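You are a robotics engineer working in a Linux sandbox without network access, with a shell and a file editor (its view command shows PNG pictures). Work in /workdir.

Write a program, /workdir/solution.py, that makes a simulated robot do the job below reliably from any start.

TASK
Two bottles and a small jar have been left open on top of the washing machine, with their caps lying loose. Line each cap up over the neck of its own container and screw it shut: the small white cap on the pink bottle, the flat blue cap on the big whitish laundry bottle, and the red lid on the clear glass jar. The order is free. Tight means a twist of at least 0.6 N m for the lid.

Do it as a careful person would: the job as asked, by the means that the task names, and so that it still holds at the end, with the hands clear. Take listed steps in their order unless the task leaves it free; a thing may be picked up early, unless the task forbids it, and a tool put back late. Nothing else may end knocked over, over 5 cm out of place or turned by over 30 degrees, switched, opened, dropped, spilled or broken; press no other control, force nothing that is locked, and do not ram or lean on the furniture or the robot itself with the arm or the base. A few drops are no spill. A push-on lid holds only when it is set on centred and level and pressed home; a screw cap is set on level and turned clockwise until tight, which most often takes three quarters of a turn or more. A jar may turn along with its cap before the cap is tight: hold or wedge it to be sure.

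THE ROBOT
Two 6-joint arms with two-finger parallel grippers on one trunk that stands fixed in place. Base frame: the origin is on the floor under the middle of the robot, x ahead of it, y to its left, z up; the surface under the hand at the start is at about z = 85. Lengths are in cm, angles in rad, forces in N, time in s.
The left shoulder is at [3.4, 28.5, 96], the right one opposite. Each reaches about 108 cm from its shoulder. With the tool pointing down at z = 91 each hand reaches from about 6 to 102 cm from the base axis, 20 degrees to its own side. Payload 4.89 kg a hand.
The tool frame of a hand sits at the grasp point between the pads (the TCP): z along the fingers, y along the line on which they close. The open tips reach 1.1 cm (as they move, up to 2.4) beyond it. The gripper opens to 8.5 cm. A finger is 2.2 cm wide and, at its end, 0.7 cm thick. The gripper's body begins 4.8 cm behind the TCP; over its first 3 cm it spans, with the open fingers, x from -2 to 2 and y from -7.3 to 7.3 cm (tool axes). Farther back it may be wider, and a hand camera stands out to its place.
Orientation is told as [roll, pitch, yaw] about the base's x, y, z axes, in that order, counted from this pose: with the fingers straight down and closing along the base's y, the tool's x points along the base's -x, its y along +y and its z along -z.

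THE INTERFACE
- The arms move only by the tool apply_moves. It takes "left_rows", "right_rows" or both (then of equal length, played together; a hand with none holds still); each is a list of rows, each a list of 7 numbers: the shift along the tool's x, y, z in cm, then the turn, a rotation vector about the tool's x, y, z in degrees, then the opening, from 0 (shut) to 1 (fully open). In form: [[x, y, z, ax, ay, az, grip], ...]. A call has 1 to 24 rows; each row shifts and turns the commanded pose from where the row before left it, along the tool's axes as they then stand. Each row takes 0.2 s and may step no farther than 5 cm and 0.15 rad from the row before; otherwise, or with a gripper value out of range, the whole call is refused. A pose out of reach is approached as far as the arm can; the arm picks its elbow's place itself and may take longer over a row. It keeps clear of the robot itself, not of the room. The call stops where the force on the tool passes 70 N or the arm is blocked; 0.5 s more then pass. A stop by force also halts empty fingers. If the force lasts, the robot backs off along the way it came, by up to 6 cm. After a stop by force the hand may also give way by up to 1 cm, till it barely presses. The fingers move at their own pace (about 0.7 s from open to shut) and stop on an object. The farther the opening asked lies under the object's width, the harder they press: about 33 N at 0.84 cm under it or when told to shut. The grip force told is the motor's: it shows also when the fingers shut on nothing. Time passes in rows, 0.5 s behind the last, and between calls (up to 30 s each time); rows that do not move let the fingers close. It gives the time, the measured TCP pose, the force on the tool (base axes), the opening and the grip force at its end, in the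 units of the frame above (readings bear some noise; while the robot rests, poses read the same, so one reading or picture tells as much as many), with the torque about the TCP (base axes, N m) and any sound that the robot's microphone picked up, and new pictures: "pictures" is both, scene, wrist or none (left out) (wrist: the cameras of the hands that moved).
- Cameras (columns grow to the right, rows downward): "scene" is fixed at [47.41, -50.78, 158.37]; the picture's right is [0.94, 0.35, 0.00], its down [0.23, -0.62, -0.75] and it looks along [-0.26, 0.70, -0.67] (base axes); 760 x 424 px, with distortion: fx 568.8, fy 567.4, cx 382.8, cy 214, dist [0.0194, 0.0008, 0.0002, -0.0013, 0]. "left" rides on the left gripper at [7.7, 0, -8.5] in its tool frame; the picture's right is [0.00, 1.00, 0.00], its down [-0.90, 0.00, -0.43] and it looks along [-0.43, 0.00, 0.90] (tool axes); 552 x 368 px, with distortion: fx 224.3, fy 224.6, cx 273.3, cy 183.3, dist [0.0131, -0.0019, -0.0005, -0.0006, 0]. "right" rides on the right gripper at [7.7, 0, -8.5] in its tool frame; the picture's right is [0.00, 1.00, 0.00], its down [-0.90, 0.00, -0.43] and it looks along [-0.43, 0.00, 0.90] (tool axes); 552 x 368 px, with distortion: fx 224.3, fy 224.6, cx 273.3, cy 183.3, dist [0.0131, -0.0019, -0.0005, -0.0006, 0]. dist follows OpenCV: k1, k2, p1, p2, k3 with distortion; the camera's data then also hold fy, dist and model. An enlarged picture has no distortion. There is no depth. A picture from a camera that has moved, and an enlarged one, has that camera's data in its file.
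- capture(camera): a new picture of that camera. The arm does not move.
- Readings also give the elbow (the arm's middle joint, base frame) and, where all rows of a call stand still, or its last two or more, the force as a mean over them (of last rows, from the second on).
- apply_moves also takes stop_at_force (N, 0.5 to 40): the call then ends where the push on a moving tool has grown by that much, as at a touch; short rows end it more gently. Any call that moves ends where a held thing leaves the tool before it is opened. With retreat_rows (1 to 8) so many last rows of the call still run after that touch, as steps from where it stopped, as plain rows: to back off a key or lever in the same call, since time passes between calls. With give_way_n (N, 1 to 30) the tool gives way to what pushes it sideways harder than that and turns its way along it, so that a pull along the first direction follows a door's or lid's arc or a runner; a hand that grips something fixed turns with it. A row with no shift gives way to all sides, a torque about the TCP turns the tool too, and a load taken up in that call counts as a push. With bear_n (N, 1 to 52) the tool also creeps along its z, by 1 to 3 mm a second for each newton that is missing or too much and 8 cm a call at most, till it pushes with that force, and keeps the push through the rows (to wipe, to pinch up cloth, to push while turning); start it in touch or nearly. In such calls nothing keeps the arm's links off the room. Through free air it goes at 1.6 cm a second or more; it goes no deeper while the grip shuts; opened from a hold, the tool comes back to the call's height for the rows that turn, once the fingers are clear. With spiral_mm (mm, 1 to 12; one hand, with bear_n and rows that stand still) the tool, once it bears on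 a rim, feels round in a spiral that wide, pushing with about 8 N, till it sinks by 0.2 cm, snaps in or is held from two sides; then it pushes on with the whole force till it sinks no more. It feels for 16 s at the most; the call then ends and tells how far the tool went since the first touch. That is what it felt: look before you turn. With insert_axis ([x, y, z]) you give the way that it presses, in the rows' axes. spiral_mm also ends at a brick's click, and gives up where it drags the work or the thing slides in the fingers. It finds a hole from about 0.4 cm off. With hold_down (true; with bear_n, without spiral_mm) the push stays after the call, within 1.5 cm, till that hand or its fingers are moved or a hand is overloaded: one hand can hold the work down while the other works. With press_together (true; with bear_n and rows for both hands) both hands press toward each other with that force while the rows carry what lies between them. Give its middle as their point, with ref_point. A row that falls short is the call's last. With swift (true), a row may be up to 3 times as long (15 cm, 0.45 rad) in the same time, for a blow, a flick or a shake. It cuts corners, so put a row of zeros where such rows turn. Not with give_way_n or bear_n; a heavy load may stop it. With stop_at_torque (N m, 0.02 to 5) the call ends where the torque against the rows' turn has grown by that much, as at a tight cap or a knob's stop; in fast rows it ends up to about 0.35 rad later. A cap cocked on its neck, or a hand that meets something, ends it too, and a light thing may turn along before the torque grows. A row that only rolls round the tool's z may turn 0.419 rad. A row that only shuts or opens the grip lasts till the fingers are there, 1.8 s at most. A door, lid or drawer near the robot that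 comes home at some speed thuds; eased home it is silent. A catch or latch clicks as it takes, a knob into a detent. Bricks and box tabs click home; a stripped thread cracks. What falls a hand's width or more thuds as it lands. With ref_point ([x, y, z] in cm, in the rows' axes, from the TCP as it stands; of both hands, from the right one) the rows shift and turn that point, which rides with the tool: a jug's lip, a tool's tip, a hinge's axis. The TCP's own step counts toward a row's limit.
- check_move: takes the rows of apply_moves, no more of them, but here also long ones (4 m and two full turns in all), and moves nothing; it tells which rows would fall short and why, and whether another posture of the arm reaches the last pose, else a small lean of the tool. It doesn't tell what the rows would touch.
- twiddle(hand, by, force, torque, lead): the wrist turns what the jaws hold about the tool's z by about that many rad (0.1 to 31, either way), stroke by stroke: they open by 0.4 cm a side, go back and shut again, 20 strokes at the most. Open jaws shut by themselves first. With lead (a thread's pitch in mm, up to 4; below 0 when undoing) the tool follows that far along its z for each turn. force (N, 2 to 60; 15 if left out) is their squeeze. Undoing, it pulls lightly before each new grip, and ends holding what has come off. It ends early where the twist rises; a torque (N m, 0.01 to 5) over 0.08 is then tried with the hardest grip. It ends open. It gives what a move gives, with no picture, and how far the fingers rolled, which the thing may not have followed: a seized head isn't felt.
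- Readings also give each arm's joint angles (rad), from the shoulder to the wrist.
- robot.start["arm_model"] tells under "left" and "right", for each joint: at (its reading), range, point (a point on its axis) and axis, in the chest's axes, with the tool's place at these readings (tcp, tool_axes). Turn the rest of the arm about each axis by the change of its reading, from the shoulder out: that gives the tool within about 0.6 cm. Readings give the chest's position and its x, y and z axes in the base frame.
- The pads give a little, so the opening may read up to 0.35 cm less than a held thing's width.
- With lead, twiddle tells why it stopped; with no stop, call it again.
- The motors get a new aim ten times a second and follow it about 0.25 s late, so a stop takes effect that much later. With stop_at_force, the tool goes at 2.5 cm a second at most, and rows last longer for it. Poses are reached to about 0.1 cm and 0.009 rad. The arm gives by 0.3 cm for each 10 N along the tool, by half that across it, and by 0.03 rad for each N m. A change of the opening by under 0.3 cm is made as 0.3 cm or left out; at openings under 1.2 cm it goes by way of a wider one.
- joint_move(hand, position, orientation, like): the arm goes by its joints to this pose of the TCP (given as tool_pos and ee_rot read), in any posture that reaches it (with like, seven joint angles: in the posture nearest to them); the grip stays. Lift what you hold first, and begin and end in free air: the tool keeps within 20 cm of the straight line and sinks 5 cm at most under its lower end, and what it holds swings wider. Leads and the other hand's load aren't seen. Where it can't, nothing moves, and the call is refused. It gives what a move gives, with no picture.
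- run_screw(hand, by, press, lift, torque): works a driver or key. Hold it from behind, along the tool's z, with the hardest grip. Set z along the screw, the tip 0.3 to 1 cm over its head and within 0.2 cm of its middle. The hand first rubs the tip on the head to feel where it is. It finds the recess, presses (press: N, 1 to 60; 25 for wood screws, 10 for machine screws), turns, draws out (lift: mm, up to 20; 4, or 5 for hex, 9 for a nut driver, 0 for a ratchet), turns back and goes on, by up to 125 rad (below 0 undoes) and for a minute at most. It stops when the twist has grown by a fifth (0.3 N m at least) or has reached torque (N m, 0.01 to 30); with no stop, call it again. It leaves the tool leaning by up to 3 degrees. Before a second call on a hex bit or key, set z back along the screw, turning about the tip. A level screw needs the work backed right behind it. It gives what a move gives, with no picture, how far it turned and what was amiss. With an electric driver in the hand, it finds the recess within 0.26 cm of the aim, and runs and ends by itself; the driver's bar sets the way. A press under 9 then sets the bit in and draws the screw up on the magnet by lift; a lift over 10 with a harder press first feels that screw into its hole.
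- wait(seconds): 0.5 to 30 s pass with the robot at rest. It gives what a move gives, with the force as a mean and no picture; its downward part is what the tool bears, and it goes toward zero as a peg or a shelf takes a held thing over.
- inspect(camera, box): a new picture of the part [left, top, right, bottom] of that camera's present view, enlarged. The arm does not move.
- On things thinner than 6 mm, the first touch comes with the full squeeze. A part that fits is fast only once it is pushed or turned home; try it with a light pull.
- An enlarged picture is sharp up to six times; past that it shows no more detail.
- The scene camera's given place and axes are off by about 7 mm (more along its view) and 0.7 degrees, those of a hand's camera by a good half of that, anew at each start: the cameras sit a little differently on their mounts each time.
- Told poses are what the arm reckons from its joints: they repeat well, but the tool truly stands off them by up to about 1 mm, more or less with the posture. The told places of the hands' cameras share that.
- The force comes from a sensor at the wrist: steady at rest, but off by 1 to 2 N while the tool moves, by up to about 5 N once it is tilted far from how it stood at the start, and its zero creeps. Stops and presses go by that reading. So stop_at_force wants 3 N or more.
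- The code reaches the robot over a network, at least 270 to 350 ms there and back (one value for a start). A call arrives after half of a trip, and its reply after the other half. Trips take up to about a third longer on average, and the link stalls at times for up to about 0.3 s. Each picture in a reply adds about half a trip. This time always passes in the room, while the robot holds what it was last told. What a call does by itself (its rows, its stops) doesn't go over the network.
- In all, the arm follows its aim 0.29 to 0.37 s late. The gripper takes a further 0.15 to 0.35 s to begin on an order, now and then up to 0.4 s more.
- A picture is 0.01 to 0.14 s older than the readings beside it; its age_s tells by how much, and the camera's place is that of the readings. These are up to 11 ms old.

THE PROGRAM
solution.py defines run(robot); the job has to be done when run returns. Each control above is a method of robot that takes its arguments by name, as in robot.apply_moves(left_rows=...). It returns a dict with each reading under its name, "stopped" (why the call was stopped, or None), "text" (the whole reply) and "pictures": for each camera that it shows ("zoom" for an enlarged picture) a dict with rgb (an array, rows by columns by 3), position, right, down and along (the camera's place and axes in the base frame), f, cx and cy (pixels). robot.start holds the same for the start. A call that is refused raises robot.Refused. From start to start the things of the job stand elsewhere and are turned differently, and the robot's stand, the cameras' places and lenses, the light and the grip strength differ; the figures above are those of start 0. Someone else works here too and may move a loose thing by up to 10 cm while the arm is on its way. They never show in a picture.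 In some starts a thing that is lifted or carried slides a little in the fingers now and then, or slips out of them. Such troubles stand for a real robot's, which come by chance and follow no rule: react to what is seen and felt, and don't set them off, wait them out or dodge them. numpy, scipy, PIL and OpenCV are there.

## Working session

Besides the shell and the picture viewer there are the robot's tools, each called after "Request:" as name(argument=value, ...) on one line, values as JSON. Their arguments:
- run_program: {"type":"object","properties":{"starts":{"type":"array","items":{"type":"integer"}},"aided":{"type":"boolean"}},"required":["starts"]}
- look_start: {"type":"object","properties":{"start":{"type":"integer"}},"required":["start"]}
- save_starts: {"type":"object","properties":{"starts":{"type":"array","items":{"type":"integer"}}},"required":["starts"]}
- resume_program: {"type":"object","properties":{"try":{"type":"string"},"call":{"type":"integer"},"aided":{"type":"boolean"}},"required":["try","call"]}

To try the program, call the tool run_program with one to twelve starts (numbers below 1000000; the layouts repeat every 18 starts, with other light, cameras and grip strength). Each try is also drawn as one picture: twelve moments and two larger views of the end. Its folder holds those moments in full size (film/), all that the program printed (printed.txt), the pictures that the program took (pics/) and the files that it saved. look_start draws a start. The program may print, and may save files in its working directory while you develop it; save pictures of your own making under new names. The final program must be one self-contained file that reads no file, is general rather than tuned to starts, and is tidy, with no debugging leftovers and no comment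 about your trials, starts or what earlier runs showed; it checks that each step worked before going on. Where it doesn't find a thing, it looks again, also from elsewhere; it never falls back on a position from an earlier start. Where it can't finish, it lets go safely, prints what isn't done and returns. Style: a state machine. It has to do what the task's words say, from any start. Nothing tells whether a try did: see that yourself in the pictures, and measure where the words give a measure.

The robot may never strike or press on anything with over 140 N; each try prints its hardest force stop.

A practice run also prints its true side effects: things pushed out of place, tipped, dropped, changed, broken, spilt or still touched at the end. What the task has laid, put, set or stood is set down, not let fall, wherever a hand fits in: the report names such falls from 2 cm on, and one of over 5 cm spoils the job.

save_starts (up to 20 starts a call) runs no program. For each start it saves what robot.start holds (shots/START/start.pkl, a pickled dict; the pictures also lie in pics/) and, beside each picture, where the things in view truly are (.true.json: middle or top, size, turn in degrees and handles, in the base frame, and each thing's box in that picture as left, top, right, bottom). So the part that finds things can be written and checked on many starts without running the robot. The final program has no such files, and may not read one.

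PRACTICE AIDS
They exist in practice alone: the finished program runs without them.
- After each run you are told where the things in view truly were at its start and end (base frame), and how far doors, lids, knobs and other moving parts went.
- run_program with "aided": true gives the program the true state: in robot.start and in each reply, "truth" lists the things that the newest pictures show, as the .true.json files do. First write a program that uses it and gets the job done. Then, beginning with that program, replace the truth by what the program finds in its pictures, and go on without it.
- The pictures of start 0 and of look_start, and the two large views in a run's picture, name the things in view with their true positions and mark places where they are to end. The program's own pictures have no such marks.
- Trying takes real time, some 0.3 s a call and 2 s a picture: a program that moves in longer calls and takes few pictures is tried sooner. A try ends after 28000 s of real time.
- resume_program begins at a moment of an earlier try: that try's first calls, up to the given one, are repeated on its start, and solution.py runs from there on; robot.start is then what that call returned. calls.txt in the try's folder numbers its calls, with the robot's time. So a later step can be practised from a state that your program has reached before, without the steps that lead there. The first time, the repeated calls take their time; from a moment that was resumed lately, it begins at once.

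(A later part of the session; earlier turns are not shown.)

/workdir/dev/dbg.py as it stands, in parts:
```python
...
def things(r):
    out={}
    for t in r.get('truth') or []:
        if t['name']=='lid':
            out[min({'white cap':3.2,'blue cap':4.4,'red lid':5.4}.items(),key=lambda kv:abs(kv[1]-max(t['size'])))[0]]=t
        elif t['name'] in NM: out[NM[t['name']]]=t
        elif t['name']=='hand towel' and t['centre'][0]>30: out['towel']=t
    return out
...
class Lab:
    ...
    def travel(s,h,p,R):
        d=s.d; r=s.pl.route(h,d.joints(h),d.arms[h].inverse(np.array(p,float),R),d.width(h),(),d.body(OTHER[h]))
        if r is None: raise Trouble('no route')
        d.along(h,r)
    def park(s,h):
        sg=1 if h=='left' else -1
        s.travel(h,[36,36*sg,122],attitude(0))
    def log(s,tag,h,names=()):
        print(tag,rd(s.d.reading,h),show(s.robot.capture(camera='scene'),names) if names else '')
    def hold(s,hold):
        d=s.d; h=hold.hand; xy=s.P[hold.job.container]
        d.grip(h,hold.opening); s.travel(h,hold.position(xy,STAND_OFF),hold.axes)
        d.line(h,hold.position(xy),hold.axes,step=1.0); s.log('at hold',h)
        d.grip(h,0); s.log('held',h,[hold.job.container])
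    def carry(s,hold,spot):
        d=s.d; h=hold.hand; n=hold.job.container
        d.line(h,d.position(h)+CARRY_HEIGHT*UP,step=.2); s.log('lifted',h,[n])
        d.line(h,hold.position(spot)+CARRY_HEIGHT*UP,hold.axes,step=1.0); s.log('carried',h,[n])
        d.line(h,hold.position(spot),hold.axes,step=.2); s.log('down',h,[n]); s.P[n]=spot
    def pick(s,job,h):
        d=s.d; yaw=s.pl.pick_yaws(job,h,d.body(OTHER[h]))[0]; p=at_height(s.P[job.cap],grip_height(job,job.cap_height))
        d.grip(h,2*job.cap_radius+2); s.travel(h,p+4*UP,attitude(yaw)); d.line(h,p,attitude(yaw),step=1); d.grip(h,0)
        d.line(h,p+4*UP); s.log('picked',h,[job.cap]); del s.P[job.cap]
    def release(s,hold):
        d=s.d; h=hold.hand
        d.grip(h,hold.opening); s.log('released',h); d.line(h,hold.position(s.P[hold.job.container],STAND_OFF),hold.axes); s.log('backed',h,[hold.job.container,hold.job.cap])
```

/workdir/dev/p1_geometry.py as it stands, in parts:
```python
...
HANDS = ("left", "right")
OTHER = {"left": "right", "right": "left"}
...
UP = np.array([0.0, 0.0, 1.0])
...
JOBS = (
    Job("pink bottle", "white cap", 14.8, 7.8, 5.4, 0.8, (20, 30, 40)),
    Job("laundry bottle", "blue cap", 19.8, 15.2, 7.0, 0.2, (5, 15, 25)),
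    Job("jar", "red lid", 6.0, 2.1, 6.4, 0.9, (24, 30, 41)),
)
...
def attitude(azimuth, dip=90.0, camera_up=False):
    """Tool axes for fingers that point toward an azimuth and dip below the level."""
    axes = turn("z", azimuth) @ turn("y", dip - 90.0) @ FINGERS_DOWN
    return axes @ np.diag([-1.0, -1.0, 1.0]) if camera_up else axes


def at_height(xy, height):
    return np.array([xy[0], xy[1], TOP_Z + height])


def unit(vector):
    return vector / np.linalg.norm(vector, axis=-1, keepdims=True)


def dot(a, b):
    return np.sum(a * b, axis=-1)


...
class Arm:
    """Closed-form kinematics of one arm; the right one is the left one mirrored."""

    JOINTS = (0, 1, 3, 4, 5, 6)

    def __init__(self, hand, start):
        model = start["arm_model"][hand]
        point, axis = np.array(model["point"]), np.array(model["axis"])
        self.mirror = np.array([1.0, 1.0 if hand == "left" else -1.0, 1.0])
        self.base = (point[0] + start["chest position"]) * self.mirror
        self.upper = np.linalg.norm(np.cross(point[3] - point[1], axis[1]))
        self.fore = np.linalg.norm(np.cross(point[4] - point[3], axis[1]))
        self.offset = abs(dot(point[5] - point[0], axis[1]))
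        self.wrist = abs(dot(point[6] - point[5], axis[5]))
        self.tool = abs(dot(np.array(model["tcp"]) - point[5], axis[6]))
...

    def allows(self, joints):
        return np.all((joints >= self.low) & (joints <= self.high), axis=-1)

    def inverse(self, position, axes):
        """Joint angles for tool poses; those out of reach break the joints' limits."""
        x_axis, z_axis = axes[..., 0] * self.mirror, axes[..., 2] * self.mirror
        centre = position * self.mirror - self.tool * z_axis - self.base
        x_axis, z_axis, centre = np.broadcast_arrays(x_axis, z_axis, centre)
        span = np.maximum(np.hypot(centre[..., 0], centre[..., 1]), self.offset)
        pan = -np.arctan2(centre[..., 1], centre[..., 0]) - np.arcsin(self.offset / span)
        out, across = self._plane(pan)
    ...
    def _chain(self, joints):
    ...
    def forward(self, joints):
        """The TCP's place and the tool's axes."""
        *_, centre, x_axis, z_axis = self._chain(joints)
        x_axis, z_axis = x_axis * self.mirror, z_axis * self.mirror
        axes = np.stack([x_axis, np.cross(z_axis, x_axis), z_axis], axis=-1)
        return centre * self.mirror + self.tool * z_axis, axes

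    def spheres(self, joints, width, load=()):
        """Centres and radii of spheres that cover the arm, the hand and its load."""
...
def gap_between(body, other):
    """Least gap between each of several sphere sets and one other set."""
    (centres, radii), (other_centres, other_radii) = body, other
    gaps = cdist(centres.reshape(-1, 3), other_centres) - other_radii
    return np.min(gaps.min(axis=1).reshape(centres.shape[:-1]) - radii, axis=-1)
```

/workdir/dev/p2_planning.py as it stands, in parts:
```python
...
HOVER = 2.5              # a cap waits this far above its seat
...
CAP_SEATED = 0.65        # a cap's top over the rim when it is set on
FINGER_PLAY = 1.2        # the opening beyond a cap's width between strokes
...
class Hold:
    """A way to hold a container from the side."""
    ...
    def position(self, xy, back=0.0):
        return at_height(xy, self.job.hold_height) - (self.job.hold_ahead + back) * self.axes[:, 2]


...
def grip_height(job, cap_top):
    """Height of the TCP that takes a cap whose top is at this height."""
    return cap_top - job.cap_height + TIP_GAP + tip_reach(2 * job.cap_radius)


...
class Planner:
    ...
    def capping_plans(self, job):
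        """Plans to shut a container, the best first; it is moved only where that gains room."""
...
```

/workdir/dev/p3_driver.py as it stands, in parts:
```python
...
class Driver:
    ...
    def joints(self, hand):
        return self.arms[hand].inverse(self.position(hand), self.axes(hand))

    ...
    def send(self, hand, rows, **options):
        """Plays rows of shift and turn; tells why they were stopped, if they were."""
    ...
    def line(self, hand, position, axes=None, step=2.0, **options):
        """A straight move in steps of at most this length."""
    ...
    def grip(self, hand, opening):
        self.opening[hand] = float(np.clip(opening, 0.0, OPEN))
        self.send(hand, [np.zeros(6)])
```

View /workdir/runs/005_start5/film.png

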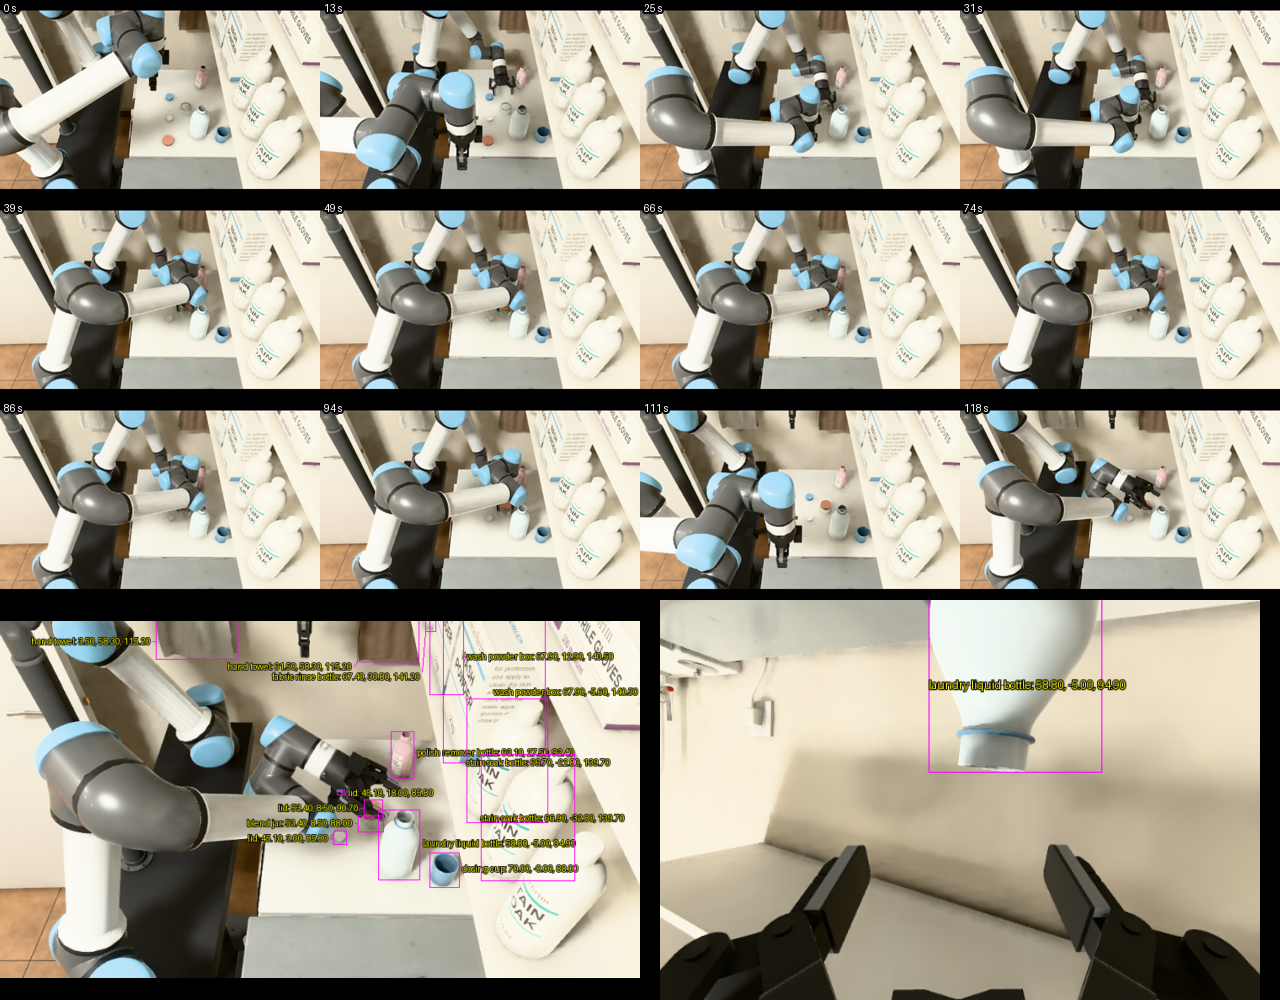

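```bash
cd /workdir; cat > dev/x2.py <<'E'
def run(robot):
    L=Lab(robot); d=L.d
    for h in HANDS: L.park(h)
    rng=np.random.default_rng(0); out=[]
    h='right'; arm=d.arms[h]; q0=d.joints(h)
    tests=[(Hold(JOBS[1],h,-22.5,15,False).position(L.P['laundry bottle'],8),attitude(-22.5,15))]
    while len(tests)<70:
        p=np.array([rng.uniform(25,60),rng.uniform(-25,20),rng.uniform(87,106)]); R=attitude(rng.uniform(-60,170),rng.uniform(5,45),rng.random()<.4)
        if arm.allows(arm.inverse(p,R)): tests.append((p,R))
    for p,R in tests:
        q=arm.inverse(p,R); Q=np.linspace(q0,q,21); P,A=arm.forward(Q)
        rows=[[*map(float,A[i].T@(P[i+1]-P[i])),*map(float,Rotation.from_matrix(A[i].T@A[i+1]).as_rotvec(degrees=True)),1.0] for i in range(20)]
        r=robot.check_move(right_rows=rows); out.append((Q,r))
    print(out[0][1]); print(out[1][1]); print(out[2][1])
    pickle.dump((out,d.joints('left')),open('log.pkl','wb'))
E
cat dev/p1_geometry.py dev/p2_planning.py dev/p3_driver.py dev/dbg.py dev/x2.py > solution.py
```

```text
(no output)
```

Request:
run_program(starts=[5], aided=true)

```text
start 5: the program ran to its end; ended at 28 s after 72 calls; force stops 0; side effects: none; picture: runs/006_start5/film.png
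truly, at the start (base frame, cm): polish remover bottle middle [63.1, 27.5, 92.4], turned -71.0 degrees; laundry liquid bottle middle [58.8, -5.0, 94.9], turned 111.0 degrees; blend jar middle [53.5, 8.1, 88.0], turned 92.0 degrees; fabric rinse bottle middle [67.4, 30.8, 141.2], turned -91.0 degrees; wash powder box middle [67.9, 12.9, 140.5], turned -89.0 degrees; wash powder box middle [67.9, -5.6, 140.5], turned -89.0 degrees; stain soak bottle middle [66.7, -22.8, 139.7], turned -82.0 degrees; lid middle [44.1, -10.0, 85.6], turned -90.0 degrees; stain soak bottle middle [66.9, -32.8, 139.7], turned -85.0 degrees; lid middle [45.1, 3.0, 85.8], turned -90.0 degrees; hand towel middle [61.5, 58.3, 115.2], its own corners [[51.1, 57.0, 103.3], [72.0, 56.3, 104.3], [70.9, 60.2, 103.7], [50.6, 58.9, 104.8]], 8% lying open; lid middle [45.1, 18.0, 85.8], turned -90.0 degrees
truly, at the end (base frame, cm): polish remover bottle middle [63.1, 27.5, 92.4], turned -71.0 degrees; laundry liquid bottle middle [58.8, -5.0, 94.9], turned 111.0 degrees; blend jar middle [53.5, 8.1, 88.0], turned 92.0 degrees; hand towel middle [61.5, 58.3, 115.2], its own corners [[51.1, 57.0, 103.3], [72.0, 56.3, 104.3], [70.9, 60.2, 103.7], [50.6, 58.9, 104.8]], 8% lying open; stain soak bottle middle [66.9, -32.8, 139.7], turned -85.0 degrees; stain soak bottle middle [66.5, -43.6, 139.7], turned -79.0 degrees; fabric rinse bottle middle [67.4, 30.8, 141.2], turned -91.0 degrees; stain soak bottle middle [66.7, -22.8, 139.7], turned -82.0 degrees; hand towel middle [3.5, 58.3, 115.2], its own corners [[-7.7, 56.7, 104.1], [13.1, 56.9, 103.8], [13.8, 59.7, 104.1], [-6.1, 59.7, 103.9]], 8% lying open; used towel middle [49.1, -49.1, 85.3], its own corners [[32.2, -34.7, 85.3], [34.6, -64.8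, 85.4], [65.0, -63.0, 85.3], [62.5, -32.8, 85.4]], 100% lying open; lid middle [45.1, 18.0, 85.8], turned -90.0 degrees; wash powder box middle [67.9, 12.9, 140.5], turned -89.0 degrees
, 'centre': [45.1, 18.0, 85.8], 'size': [4.4, 4.4, 1.6], 'yaw': -90.0, 'tilt': 0, 'foot_top_z': [85.0, 86.6]}, {'name': 'wash powder box', 'centre': [67.9, 12.9, 140.5], 'size': [16.0, 9.0, 21.0], 'yaw': -89.0, 'tilt': 0, 'foot_top_z': [130.0, 151.0]}], 'pictures': {}}
{'stopped': None, 'text': 'every row is in reach', 'every row is in reach': '', 'truth': [{'name': 'polish remover bottle', 'centre': [63.1, 27.5, 92.4], 'size': [5.4, 5.4, 14.8], 'yaw': -71.0, 'tilt': 0, 'foot_top_z': [85.0, 99.8]}, {'name': 'laundry liquid bottle', 'centre': [58.8, -5.0, 94.9], 'size': [8.4, 8.4, 19.8], 'yaw': 111.0, 'tilt': 0, 'foot_top_z': [85.0, 104.8]}, {'name': 'blend jar', 'centre': [53.5, 8.1, 88.0], 'size': [6.4, 6.4, 6.0], 'yaw': 92.0, 'tilt': 0, 'foot_top_z': [85.0, 91.0]}, {'name': 'hand towel', 'centre': [61.5, 58.3, 115.2], 'corners': [[72.0, 56.3, 104.3], [72.3, 59.7, 123.1], [50.9, 59.3, 112.3], [50.7, 56.9, 108.0]], 'top_z': 126.3, 'own_corners': [[51.1, 57.0, 103.3], [72.0, 56.3, 104.3], [70.9, 60.2, 103.7], [50.6, 58.9, 104.8]], 'lies_open': 0.08}, {'name': 'stain soak bottle', 'centre': [66.9, -32.8, 139.7], 'size': [7.2, 6.8, 19.4], 'yaw': -85.0, 'tilt': 0, 'foot_top_z': [130.0, 149.4]}, {'name': 'stain soak bottle', 'centre': [66.5, -43.6, 139.7], 'size': [7.2, 6.8, 19.4], 'yaw': -79.0, 'tilt': 0, 'foot_top_z': [130.0, 149.4]}, {'name': 'fabric rinse bottle', 'centre': [67.4, 30.8, 141.2], 'size': [8.0, 7.6, 22.4], 'yaw': -91.0, 'tilt': 0, 'foot_top_z': [130.0, 152.4]}, {'name': 'stain soak bottle', 'centre': [66.7, -22.8, 139.7], 'size': [7.2, 6.8, 19.4], 'yaw': -82.0, 'tilt': 0, 'foot_top_z':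 [130.0, 149.4]}, {'name': 'hand towel', 'centre': [3.5, 58.3, 115.2], 'corners': [[14.1, 57.0, 124.5], [14.3, 59.9, 119.8], [-6.5, 59.6, 110.4], [-7.9, 56.7, 108.9]], 'top_z': 126.3, 'own_corners': [[-7.7, 56.7, 104.1], [13.1, 56.9, 103.8], [13.8, 59.7, 104.1], [-6.1, 59.7, 103.9]], 'lies_open': 0.08}, {'name': 'used towel', 'centre': [49.1, -49.1, 85.3], 'corners': [[65.0, -63.0, 85.3], [62.5, -32.8, 85.4], [32.2, -34.7, 85.3], [34.6, -64.8, 85.4]], 'top_z': 85.5, 'own_corners': [[32.2, -34.7, 85.3], [34.6, -64.8, 85.4], [65.0, -63.0, 85.3], [62.5, -32.8, 85.4]], 'lies_open': 1.0}, {'name': 'lid', 'centre': [45.1, 18.0, 85.8], 'size': [4.4, 4.4, 1.6], 'yaw': -90.0, 'tilt': 0, 'foot_top_z': [85.0, 86.6]}, {'name': 'wash powder box', 'centre': [67.9, 12.9, 140.5], 'size': [16.0, 9.0, 21.0], 'yaw': -89.0, 'tilt': 0, 'foot_top_z': [130.0, 151.0]}], 'pictures': {}}
```

```bash
cd /workdir; cat > dev/t3.py <<'E'
import pickle,sys
exec(open('dev/p1_geometry.py').read())
np.set_printoptions(precision=2,suppress=True,linewidth=200)
st=pickle.load(open('shots/5/start.pkl','rb')); arm=Arm('right',st)
out,ql=pickle.load(open('runs/006_start5/log.pkl','rb'))
res=[]
for Q,r in out:
    c,rad=arm.spheres(Q,8.5)
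    # 0-5 upper, 6-8 elbow, 9-18 fore, 19-23 wrist1, 24-28 wrist2, 29-32 wrist3, rest hand
    g=lambda A,B:np.array([gap_between((c[i][None,A],rad[A]),(c[i][B],rad[B]))[0] for i in range(len(Q))]).min()
    res.append((g(slice(33,None),slice(0,21)),g(slice(29,33),slice(0,19)),g(slice(25,29),slice(0,17)),Q[-1],r['text'][:150]))
for k,x in enumerate(res):
    if k==0 or x[4]!='every row is in reach' or x[0]<3: print(k,np.array(x[:3]),x[3],x[4])
print(min(x[1] for x in res),min(x[2] for x in res))
E
python3 dev/t3.py
```

```text
0 [0.56 3.31 6.41] [0.87 0.55 1.93 3.34 2.74 0.68] right hand would fall short: row 19, 20 (row 19: the arm would meet the robot's body; short by 0.6 cm and 0.017 rad; no clear posture reaches the last
11 [2.65 4.   7.2 ] [1.26 0.69 1.35 1.56 2.54 2.14] right hand would fall short: row 20 (row 20: the arm would meet the other arm; short by 2.3 cm and 0.052 rad; no clear posture reaches the last pose f
18 [1.38 4.93 7.2 ] [ 1.24  0.52  1.42  1.24  2.32 -0.68] every row is in reach
19 [2.89 4.29 7.19] [ 0.81  0.36  1.62  1.95  2.47 -1.53] every row is in reach
25 [0.07 3.31 6.75] [0.57 0.38 2.   2.86 2.74 1.05] right hand would fall short: row 17, 18, 19, 20 (row 17: the arm would meet the robot's body; short by 0.8 cm and 0.035 rad; no clear posture reaches 
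32 [2.31 3.51 7.2 ] [0.98 0.41 1.58 1.64 2.68 1.96] every row is in reach
41 [0.59 3.24 7.09] [ 1.04  0.29  2.12  2.25  2.77 -1.4 ] right hand would fall short: row 20 (row 20: the arm would meet the robot's body; short by 2.0 cm and 0.087 rad; no clear posture reaches the last pos
45 [0.52 3.42 6.69] [0.69 0.31 2.35 2.94 2.7  1.26] right hand would fall short: row 18, 19, 20 (row 18: the arm would meet the robot's body; short by 1.1 cm and 0.07 rad; no clear posture reaches the l
48 [2.6  4.14 6.85] [ 0.78  0.37  1.97  2.69  2.5  -2.  ] every row is in reach
53 [0.41 3.44 6.8 ] [ 0.76  0.11  2.23  2.77  2.7  -2.04] right hand would fall short: row 18, 19, 20 (row 18: the arm would meet the robot's body; short by 0.8 cm and 0.052 rad; no clear posture reaches the 
60 [2.55 4.21 6.52] [0.75 0.13 2.37 3.18 2.49 0.77] every row is in reach
67 [-0.58  3.74  7.2 ] [ 1.09  0.73  1.41  1.67  2.61 -1.04] every row is in reach
2.458664133562043 3.8984275736167504
```

```bash
cd /workdir; python3 - <<'E'
s=open('dev/p1_geometry.py').read()
s=s.replace('''    def allows(self, joints):
        return np.all((joints >= self.low) & (joints <= self.high), axis=-1)
''','''    def allows(self, joints):
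        """Whether the joints are in range and the gripper stays off its own forearm."""
        _, elbow_at, fore_end, *_ = self._chain(joints)
        position, axes = self.forward(joints)
        bulges = (position[..., None, :] + self.BULGES[:, :3] @ np.swapaxes(axes, -1, -2)) * self.mirror
        offsets, forearm = bulges - fore_end[..., None, :], unit(elbow_at - fore_end)[..., None, :]
        gaps = np.linalg.norm(offsets - np.maximum(dot(offsets, forearm), 0)[..., None] * forearm, axis=-1)
        unfolded = np.all(gaps - self.BULGES[:, 3] >= 6.0, axis=-1)
        return unfolded & np.all((joints >= self.low) & (joints <= self.high), axis=-1)
''')
s=s.replace('''    JOINTS = (0, 1, 3, 4, 5, 6)
''','''    JOINTS = (0, 1, 3, 4, 5, 6)
    BULGES = np.array([(0, 0, -12.3, 3.9), (8.1, 0, -9.9, 2.6), (-4.2, 0, -10.2, 2.6),
                       (0, -6.3, -8.0, 1.6), (0, 6.3, -8.0, 1.6)])
''')
open('dev/p1_geometry.py','w').write(s)
E
cat >> dev/t3.py <<'E'
print([(k,bool(arm.allows(Q).all()),r['text'][:12]) for k,(Q,r) in enumerate(out) if not arm.allows(Q).all() or 'short' in r['text']])
E
python3 dev/t3.py | tail -1
cat > dev/x1.py <<'E'
def run(robot):
    L=Lab(robot); d=L.d
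    for h in HANDS: L.park(h)
    for job in (JOBS[1],JOBS[0]):
        plan=next(L.pl.capping_plans(job)); hold=plan.hold; h=OTHER[hold.hand]; home=L.P[job.container]; N=[job.container,job.cap]
        print('=====',job.container,hold.hand,hold.azimuth,hold.dip,hold.camera_up,plan.spot,plan.stroke)
        L.hold(hold)
        if np.any(plan.spot!=home): L.carry(hold,plan.spot)
        L.pick(job,h)
        z=grip_height(job,job.rim+CAP_SEATED); p=at_height(plan.spot,z)
        y0,y1=plan.stroke
        L.travel(h,p+HOVER*UP,attitude(y0)); d.line(h,p+HOVER*UP,attitude(y0)); L.log('hover',h,N)
        d.line(h,p-0.6*UP,step=.3,stop_at_force=5); L.log('set',h,N)
        d.send(h,[[0,0,0,0,0,15]]*int(min(y0-y1,300)/15),bear_n=8,stop_at_torque=0.15); L.log('ran',h,N)
        for i in range(8):
            d.send(h,[[0,0,0,0,0,3]]*2,bear_n=8); L.log(' turn',h,N)
        d.grip(h,2*job.cap_radius+FINGER_PLAY); L.log('opened',h)
        for k in range(2): d.line(h,p-0.25*UP,attitude(y0-60)); L.log('centre',h)
        for tq in (0.7,1.0,1.5):
            d.reading=robot.twiddle(hand=h,by=1.0,force=60,torque=tq); L.log('twiddle',h,N)
        d.line(h,p+HOVER*UP); L.log('up',h,N); L.park(h)
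        if np.any(plan.spot!=home): L.carry(hold,home)
        L.release(hold); L.park(hold.hand)
E
cat dev/p1_geometry.py dev/p2_planning.py dev/p3_driver.py dev/dbg.py dev/x1.py > solution.py
```

```text
[(0, False, 'right hand w'), (11, True, 'right hand w'), (18, False, 'every row is'), (25, False, 'right hand w'), (41, False, 'right hand w'), (45, False, 'right hand w'), (53, False, 'right hand w'), (67, False, 'every row is')]
```

Request:
run_program(starts=[5], aided=true)

```text
start 5: the program crashed; ended at 169 s after 81 calls; force stops 2, the hardest at 89 N; side effects: detergent is still touched; remover is still touched; picture: runs/007_start5/film.png
truly, at the start (base frame, cm): polish remover bottle middle [63.1, 27.5, 92.4], turned -71.0 degrees; laundry liquid bottle middle [58.8, -5.0, 94.9], turned 111.0 degrees; blend jar middle [53.5, 8.1, 88.0], turned 92.0 degrees; fabric rinse bottle middle [67.4, 30.8, 141.2], turned -91.0 degrees; wash powder box middle [67.9, 12.9, 140.5], turned -89.0 degrees; wash powder box middle [67.9, -5.6, 140.5], turned -89.0 degrees; stain soak bottle middle [66.7, -22.8, 139.7], turned -82.0 degrees; lid middle [44.1, -10.0, 85.6], turned -90.0 degrees; stain soak bottle middle [66.9, -32.8, 139.7], turned -85.0 degrees; lid middle [45.1, 3.0, 85.8], turned -90.0 degrees; hand towel middle [61.5, 58.3, 115.2], its own corners [[51.1, 57.0, 103.3], [72.0, 56.3, 104.3], [70.9, 60.2, 103.7], [50.6, 58.9, 104.8]], 8% lying open; lid middle [45.1, 18.0, 85.8], turned -90.0 degrees
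truly, at the end (base frame, cm): polish remover bottle middle [49.9, 22.7, 92.4], turned -72.0 degrees; laundry liquid bottle middle [51.1, 5.3, 95.0], turned 105.0 degrees; blend jar middle [54.2, 11.5, 88.0], turned 80.0 degrees; lid middle [45.1, 3.0, 85.8], turned -90.0 degrees; lid middle [44.0, 11.7, 85.8], turned -88.0 degrees; lid middle [44.1, -10.0, 85.6], turned -90.0 degrees; washing machine soap drawer middle [33.7, 30.6, 77.0], slid to 0.0 (shut 0.0, open 20.0); dosing cup middle [70.0, -8.0, 88.0], turned -90.0 degrees; washing machine program dial middle [24.6, 12.5, 77.6], turned to 0.0 degrees (shut 0.0, open 315.0); washing machine plug middle [83.8, -12.0, 97.0], turned -90.0 degrees; washing machine cord middle [82.7, -10.9, 86.7]; tumble dryer water tank middle [30.8, -30.2, 76.8], slid to 0.0 (shut 0.0, open 20.0); hand towel middle [61.5, 58.3, 115.2], its own corners [[51.1, 57.0, 103.3], [72.0, 56.3, 104.3], [70.9, 60.2, 103.7], [50.6, 58.9, 104.8]], 8% lying open
truly, parts that move: washing machine program dial turns from 0 (shut) to 315 (open) degrees: 0 at the start, 0 to 0 on the way, 0 at the end; tumble dryer water tank slides from 0 (shut) to 200 (open) mm: 0 at the start, 0 to 0 on the way, 0 at the end; washing machine soap drawer slides from 0 (shut) to 200 (open) mm: 0 at the start, 0 to 0 on the way, 0 at the end
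3 g=0.1 ['stops so far: 1, the hardest at 74 N'] 
backed t=132.5 r p=[50.89, -4.03, 101.75] yaw=-5.1 F=[1.6, -0.3, 0.0] T=[0.02, 0.01, 0.06] w=8.53 g=0.4 ['stops so far: 1, the hardest at 74 N'] laun [50.5, -2.4, 94.9] yaw 110.0 tilt 0 | blue [44.0, 11.7, 85.8] yaw -88.0 tilt 0
===== pink bottle left 0.0 30 False [49.94430331 22.71171799] (np.float64(210.0), np.float64(-120.0))
at hold t=150.8 l p=[62.44, 27.48, 93.17] yaw=-0.2 F=[1.1, 0.0, 1.0] T=[0.0, 0.22, -0.06] w=8.03 g=0.2 ['stops so far: 1, the hardest at 74 N'] 
held t=153.2 l p=[62.43, 27.5, 93.18] yaw=-0.2 F=[1.2, -0.1, 0.7] T=[-0.01, 0.2, -0.05] w=5.26 g=39.5 ['stops so far: 1, the hardest at 74 N'] pink [63.1, 27.5, 92.4] yaw -72.0 tilt 0
lifted t=155.3 l p=[62.45, 27.51, 93.52] yaw=-0.2 F=[1.4, 0.3, -0.7] T=[-0.01, 0.22, -0.09] w=5.26 g=39.5 ['stops so far: 1, the hardest at 74 N'] pink [63.1, 27.5, 92.8] yaw -72.0 tilt 0
carried t=159.7 l p=[49.29, 22.68, 93.6] yaw=0.4 F=[1.3, 0.0, -0.9] T=[0.02, 0.22, -0.05] w=5.26 g=39.5 ['stops so far: 1, the hardest at 74 N'] pink [50.0, 22.7, 92.8] yaw -71.0 tilt 0
down t=161.7 l p=[49.21, 22.71, 93.17] yaw=-0.2 F=[1.2, 0.0, -0.9] T=[0.01, 0.2, -0.04] w=5.26 g=39.5 ['stops so far: 1, the hardest at 74 N'] pink [49.9, 22.7, 92.4] yaw -72.0 tilt 0
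Traceback (most recent call last):
  File "solution.py", line 689, in run
    L.pick(job,h)
    ~~~~~~^^^^^^^
  File "solution.py", line 676, in pick
    d.grip(h,2*job.cap_radius+2); s.travel(h,p+4*UP,attitude(yaw)); d.line(h,p,attitude(yaw),step=1); d.grip(h,0)
                                  ~~~~~~~~^^^^^^^^^^^^^^^^^^^^^^^^
  File "solution.py", line 658, in travel
    d.along(h,r)
    ~~~~~~~^^^^^
  File "solution.py", line 627, in along
    self.check_arrival(hand, positions[-1], attitudes[-1], self.follow(hand, positions, attitudes))
    ~~~~~~~~~~~~~~~~~~^^^^^^^^^^^^^^^^^^^^^^^^^^^^^^^^^^^^^^^^^^^^^^^^^^^^^^^^^^^^^^^^^^^^^^^^^^^^^
  File "solution.py", line 615, in check_arrival
    raise Trouble(f"the {hand} hand did not get to its place ({stopped or 'it fell short'})")
<run_path>.Trouble: the right hand did not get to its place (stopped in row 19 (right hand): the force on the tool passed its limit at 89 N (the readings are from after the stop); the commanded pose is now the measured one)
```

```bash
cd /workdir; cut -c1-330 runs/007_start5/printed.txt | sed -e 's/ F=/ F/; s/, /,/g'
```

```text
===== laundry bottle right -7.5 15 False [51.28245903 -2.26383885] (np.float64(135.0),np.float64(-195.0))
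at hold t=15.4 r p=[58.6,-4.99,100.19] yaw=-8.3 F[0.4,-1.0,-0.7] T=[-0.02,-0.04,0.11] w=8.53 g=0.1 
held t=17.8 r p=[58.6,-4.99,100.68] yaw=-9.2 F[2.4,-1.0,13.1] T=[-0.03,-0.17,0.22] w=6.48 g=39.0 laun [58.8,-5.0,94.9] yaw 110.0 tilt 0
lifted t=20.4 r p=[58.6,-4.96,100.94] yaw=-8.5 F[2.1,-1.0,8.3] T=[-0.02,-0.11,0.18] w=6.19 g=35.8 laun [58.7,-5.0,94.9] yaw 110.0 tilt 0
carried t=23.8 r p=[51.16,-2.36,101.08] yaw=-8.9 F[5.3,-2.5,22.9] T=[0.05,-0.02,0.06] w=6.16 g=35.2 laun [51.2,-2.3,94.9] yaw 109.0 tilt 0
down t=26.2 r p=[51.14,-2.35,101.08] yaw=-8.6 F[8.1,-5.9,45.9] T=[-0.24,-0.07,0.28] w=6.19 g=36.6 laun [51.2,-2.3,94.9] yaw 109.0 tilt 0
picked t=38.5 l p=[45.17,18.0,91.38] yaw=-15.0 F[1.1,-0.1,-0.1] T=[0.0,0.14,0.0] w=4.32 g=39.6 blue [45.2,18.0,89.7] yaw -90.0 tilt 0
hover t=47.4 l p=[51.28,-2.25,108.83] yaw=135.2 F[0.4,-0.1,0.1] T=[0.03,0.08,-0.01] w=4.32 g=39.1 laun [51.1,-2.3,94.9] yaw 109.0 tilt 0 | blue [51.3,-2.3,107.1] yaw 60.0 tilt 0
set t=50.4 l p=[51.38,-2.25,107.26] yaw=135.2 F[0.1,0.2,0.4] T=[0.02,0.07,0.0] w=4.32 g=39.7 STOP stopped in row 8 (left hand): the force on the tool changed  laun [51.1,-2.2,94.9] yaw 108.0 tilt 0 | blue [51.4,-2.3,105.6] yaw 60.0 tilt 0
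ran t=59.5 l p=[51.32,-2.27,107.29] yaw=-164.8 F[-1.6,0.9,7.0] T=[0.13,0.19,0.04] w=4.32 g=39.7 laun [51.1,-2.2,94.9] yaw 107.0 tilt 0 | blue [51.3,-2.3,105.6] yaw 120.0 tilt 0
 turn t=61.3 l p=[51.3,-2.27,107.28] yaw=-170.8 F[-1.2,-1.8,8.4] T=[0.17,0.25,0.04] w=4.32 g=39.5 laun [51.1,-2.2,94.9] yaw 107.0 tilt 0 | blue [51.3,-2.2,105.6] yaw 114.0 tilt 0
 turn t=63.2 l p=[51.27,-2.29,107.28] yaw=-176.8 F[-2.9,-0.3,6.6] T=[0.19,0.24,0.06] w=4.32 g=39.8 laun [51.1,-2.2,94.9] yaw 107.0 tilt 0 | blue [51.3,-2.3,105.6] yaw 108.0 tilt 0
 turn t=65.0 l p=[51.23,-2.26,107.28] yaw=177.2 F[-1.6,0.3,6.3] T=[0.15,0.29,0.04] w=4.32 g=39.3 laun [51.1,-2.2,94.9] yaw 106.0 tilt 0 | blue [51.2,-2.3,105.6] yaw 102.0 tilt 0
 turn t=66.9 l p=[51.24,-2.25,107.28] yaw=170.9 F[-1.9,0.0,6.1] T=[0.16,0.23,0.04] w=4.32 g=39.6 laun [51.1,-2.2,94.9] yaw 106.0 tilt 0 | blue [51.2,-2.3,105.6] yaw 96.0 tilt 0
 turn t=68.8 l p=[51.26,-2.26,107.27] yaw=165.2 F[-2.2,0.4,6.3] T=[0.12,0.21,0.05] w=4.32 g=39.9 laun [51.1,-2.2,94.9] yaw 106.0 tilt 0 | blue [51.3,-2.3,105.6] yaw 90.0 tilt 1
 turn t=70.6 l p=[51.25,-2.28,107.28] yaw=159.0 F[-0.9,-2.1,8.2] T=[0.07,0.26,0.05] w=4.32 g=39.3 laun [51.1,-2.2,94.9] yaw 106.0 tilt 0 | blue [51.3,-2.3,105.6] yaw 84.0 tilt 0
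 turn t=72.4 l p=[51.24,-2.28,107.26] yaw=153.4 F[-3.3,0.2,9.0] T=[0.22,0.3,0.07] w=4.32 g=39.6 laun [51.1,-2.2,94.9] yaw 106.0 tilt 0 | blue [51.2,-2.3,105.6] yaw 78.0 tilt 1
 turn t=74.1 l p=[51.23,-2.32,107.26] yaw=152.3 F[-0.3,1.8,8.0] T=[0.08,0.21,-0.04] w=4.32 g=39.3 ['left hand out of reach,approached as far as the arm can: row 1 (row 1: joint 6 at its end (1 is at the shoulder); short by 0.0 cm and 0.035 rad)'] laun [51.1,-2.2,94.9] yaw 106.0 tilt 0 | blue [51.2,-2.3,105.6] yaw 77.
opened t=76.5 l p=[51.28,-2.33,107.27] yaw=152.3 F[0.2,0.1,-0.2] T=[-0.02,0.02,0.0] w=5.62 g=0.1 
centre t=77.7 l p=[51.28,-2.33,107.27] yaw=152.3 F[0.5,-0.2,-0.5] T=[0.02,0.06,-0.01] w=5.62 g=0.2 ['left hand out of reach,approached as far as the arm can: row 1 (row 1: joint 6 at its end (1 is at the shoulder); short by 0.5 cm and 0.122 rad)'] 
centre t=78.8 l p=[51.16,-2.43,107.3] yaw=152.3 F[0.6,-0.1,-0.4] T=[0.03,0.1,0.0] w=5.62 g=0.1 ['left hand out of reach,approached as far as the arm can: row 1 (row 1: joint 6 at its end (1 is at the shoulder); short by 0.1 cm and 0.105 rad)'] 
twiddle t=106.2 l p=[50.93,-2.28,108.71] yaw=-128.2 F[0.5,-0.2,0.1] T=[0.02,0.07,0.0] w=0.0 g=28.4 STOP the grip shut on nothing ['heard: thud','fingers rolled: 0.716','strokes: 1','stopped: the grip shut on nothing'] laun [51.0,-2.2,94.9] yaw 105.0 tilt 0 | blue [44.0,11.7,85.8] yaw -88.0 tilt 0
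twiddle t=109.1 l p=[50.93,-2.28,108.71] yaw=-128.2 F[0.5,-0.1,0.0] T=[0.01,0.08,0.01] w=0.0 g=28.9 STOP the jaws are shut,and hold nothing ['fingers rolled: 0.0','strokes: 0','stopped: the jaws are shut,and hold nothing'] laun [51.0,-2.2,94.9] yaw 105.0 tilt 0 | blue [44.0,11.7,85.8] yaw -88.0 tilt 0
twiddle t=112.1 l p=[50.93,-2.28,108.71] yaw=-128.2 F[0.6,-0.3,-0.3] T=[0.03,0.08,0.0] w=0.0 g=28.7 STOP the jaws are shut,and hold nothing ['fingers rolled: 0.0','strokes: 0','stopped: the jaws are shut,and hold nothing'] laun [51.0,-2.2,94.9] yaw 105.0 tilt 0 | blue [44.0,11.7,85.8] yaw -88.0 tilt 0
up t=114.4 l p=[51.31,-2.29,108.74] yaw=-128.2 F[0.8,0.1,0.0] T=[-0.02,0.1,0.0] w=5.65 g=0.2 laun [50.9,-2.2,94.9] yaw 105.0 tilt 0 | blue [44.0,11.7,85.8] yaw -88.0 tilt 0
lifted t=121.6 r p=[51.03,-2.21,102.3] yaw=-12.6 F[1.8,-1.4,6.8] T=[-0.04,-0.06,0.02] w=4.9 g=33.7 laun [50.9,-2.2,94.9] yaw 105.0 tilt 0
carried t=124.9 r p=[58.65,-4.99,102.0] yaw=-17.1 F[8.2,-0.4,43.1] T=[0.83,0.12,-0.05] w=4.82 g=39.0 laun [55.7,-3.9,95.3] yaw 100.0 tilt 28
down t=127.6 r p=[58.82,-5.14,102.11] yaw=-16.6 F[1.7,-1.1,7.0] T=[0.07,0.02,0.09] w=4.68 g=34.3 STOP stopped in row 7 (right hand): the force on the tool passed  ['stops so far: 1,the hardest at 74 N'] laun [55.7,-4.0,95.3] yaw 100.0 tilt 29
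released t=130.7 r p=[58.84,-5.11,102.48] yaw=-17.2 F[0.7,-0.6,2.5] T=[0.01,0.12,0.06] w=8.53 g=0.1 ['stops so far: 1,the hardest at 74 N'] 
backed t=132.5 r p=[50.89,-4.03,101.75] yaw=-5.1 F[1.6,-0.3,0.0] T=[0.02,0.01,0.06] w=8.53 g=0.4 ['stops so far: 1,the hardest at 74 N'] laun [50.5,-2.4,94.9] yaw 110.0 tilt 0 | blue [44.0,11.7,85.8] yaw -88.0 tilt 0
===== pink bottle left 0.0 30 False [49.94430331 22.71171799] (np.float64(210.0),np.float64(-120.0))
at hold t=150.8 l p=[62.44,27.48,93.17] yaw=-0.2 F[1.1,0.0,1.0] T=[0.0,0.22,-0.06] w=8.03 g=0.2 ['stops so far: 1,the hardest at 74 N'] 
held t=153.2 l p=[62.43,27.5,93.18] yaw=-0.2 F[1.2,-0.1,0.7] T=[-0.01,0.2,-0.05] w=5.26 g=39.5 ['stops so far: 1,the hardest at 74 N'] pink [63.1,27.5,92.4] yaw -72.0 tilt 0
lifted t=155.3 l p=[62.45,27.51,93.52] yaw=-0.2 F[1.4,0.3,-0.7] T=[-0.01,0.22,-0.09] w=5.26 g=39.5 ['stops so far: 1,the hardest at 74 N'] pink [63.1,27.5,92.8] yaw -72.0 tilt 0
carried t=159.7 l p=[49.29,22.68,93.6] yaw=0.4 F[1.3,0.0,-0.9] T=[0.02,0.22,-0.05] w=5.26 g=39.5 ['stops so far: 1,the hardest at 74 N'] pink [50.0,22.7,92.8] yaw -71.0 tilt 0
down t=161.7 l p=[49.21,22.71,93.17] yaw=-0.2 F[1.2,0.0,-0.9] T=[0.01,0.2,-0.04] w=5.26 g=39.5 ['stops so far: 1,the hardest at 74 N'] pink [49.9,22.7,92.4] yaw -72.0 tilt 0
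Traceback (most recent call last):
  File "solution.py",line 689,in run
    L.pick(job,h)
    ~~~~~~^^^^^^^
  File "solution.py",line 676,in pick
    d.grip(h,2*job.cap_radius+2); s.travel(h,p+4*UP,attitude(yaw)); d.line(h,p,attitude(yaw),step=1); d.grip(h,0)
                                  ~~~~~~~~^^^^^^^^^^^^^^^^^^^^^^^^
  File "solution.py",line 658,in travel
    d.along(h,r)
    ~~~~~~~^^^^^
  File "solution.py",line 627,in along
    self.check_arrival(hand,positions[-1],attitudes[-1],self.follow(hand,positions,attitudes))
    ~~~~~~~~~~~~~~~~~~^^^^^^^^^^^^^^^^^^^^^^^^^^^^^^^^^^^^^^^^^^^^^^^^^^^^^^^^^^^^^^^^^^^^^^^^^^^^^
  File "solution.py",line 615,in check_arrival
    raise Trouble(f"the {hand} hand did not get to its place ({stopped or 'it fell short'})")
<run_path>.Trouble: the right hand did not get to its place (stopped in row 19 (right hand): the force on the tool passed its limit at 89 N (the readings are from after the stop); the commanded pose is now the measured one)
```

```bash
cd /workdir; sed -i 's/19.8, 15.2, 7.0, 0.2, (5, 15, 25))/19.8, 11.2, 8.4, -0.1, (10, 20, 30))/' dev/p1_geometry.py
cat > dev/x1.py <<'E'
def run(robot):
    L=Lab(robot); d=L.d
    for h in HANDS: L.park(h)
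    for job in (JOBS[1],JOBS[0]):
        plan=next(L.pl.capping_plans(job)); hold=plan.hold; h=OTHER[hold.hand]; home=L.P[job.container]; N=[job.container,job.cap]
        print('=====',job.container,hold.hand,hold.azimuth,hold.dip,hold.camera_up,plan.spot,plan.stroke)
        if job is JOBS[1]: L.P[job.container]=home+0.3*hold.axes[:2,1]
        L.hold(hold)
        if np.any(plan.spot!=home): L.carry(hold,plan.spot)
        xy=np.array(things(robot.capture(camera='scene'))[job.container]['centre'][:2])
        L.pick(job,h)
        z=grip_height(job,job.rim+CAP_SEATED); p=at_height(xy,z); off=np.array([.2,.2,0])
        y0,y1=plan.stroke
        L.travel(h,p+HOVER*UP,attitude(y0)); d.line(h,p+off+HOVER*UP,attitude(y0)); L.log('hover',h,N)
        d.line(h,p+off-0.6*UP,step=.3,stop_at_force=4); L.log('set',h,N)
        d.send(h,[np.zeros(6)]*3,bear_n=10,spiral_mm=6); L.log('spiral',h,N)
        if d.position(h)[2]>p[2]+0.4: return
        d.grip(h,2*job.cap_radius+FINGER_PLAY); L.log('opened',h,N)
        for k in range(2): d.line(h,p-0.15*UP,attitude(y0)); L.log('centre',h)
        d.grip(h,0)
        d.send(h,[[0,0,0,0,0,15]]*13,bear_n=8,stop_at_torque=0.15); L.log('ran',h,N)
        d.send(h,[[0,0,0,0,0,5]]*20,bear_n=8,stop_at_torque=0.15); L.log('ran',h,N)
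        for i in range(5):
            if d.joints(h)[5]*d.arms[h].mirror[1]<-2.85: break
            d.send(h,[[0,0,0,0,0,3]]*2,bear_n=8); L.log(' turn',h,N)
        d.grip(h,2*job.cap_radius+FINGER_PLAY); L.log('opened',h)
        d.send(h,[[0,0,0,0,0,-15]]*10)
        for k in range(2): d.line(h,p-0.25*UP); L.log('centre',h)
        d.grip(h,0)
        for i in range(6):
            d.send(h,[[0,0,0,0,0,3]]*2); L.log(' plain turn',h,N)
        d.grip(h,2*job.cap_radius+FINGER_PLAY)
        for tq in (0.8,1.2,2.0):
            d.reading=robot.twiddle(hand=h,by=1.0,force=60,torque=tq); L.log('twiddle',h,N)
        d.line(h,p+HOVER*UP); L.log('up',h,N); L.park(h)
        if np.any(plan.spot!=home): L.carry(hold,home)
        L.release(hold); L.park(hold.hand)
E
cat dev/p1_geometry.py dev/p2_planning.py dev/p3_driver.py dev/dbg.py dev/x1.py > solution.py
```

```text
(no output)
```

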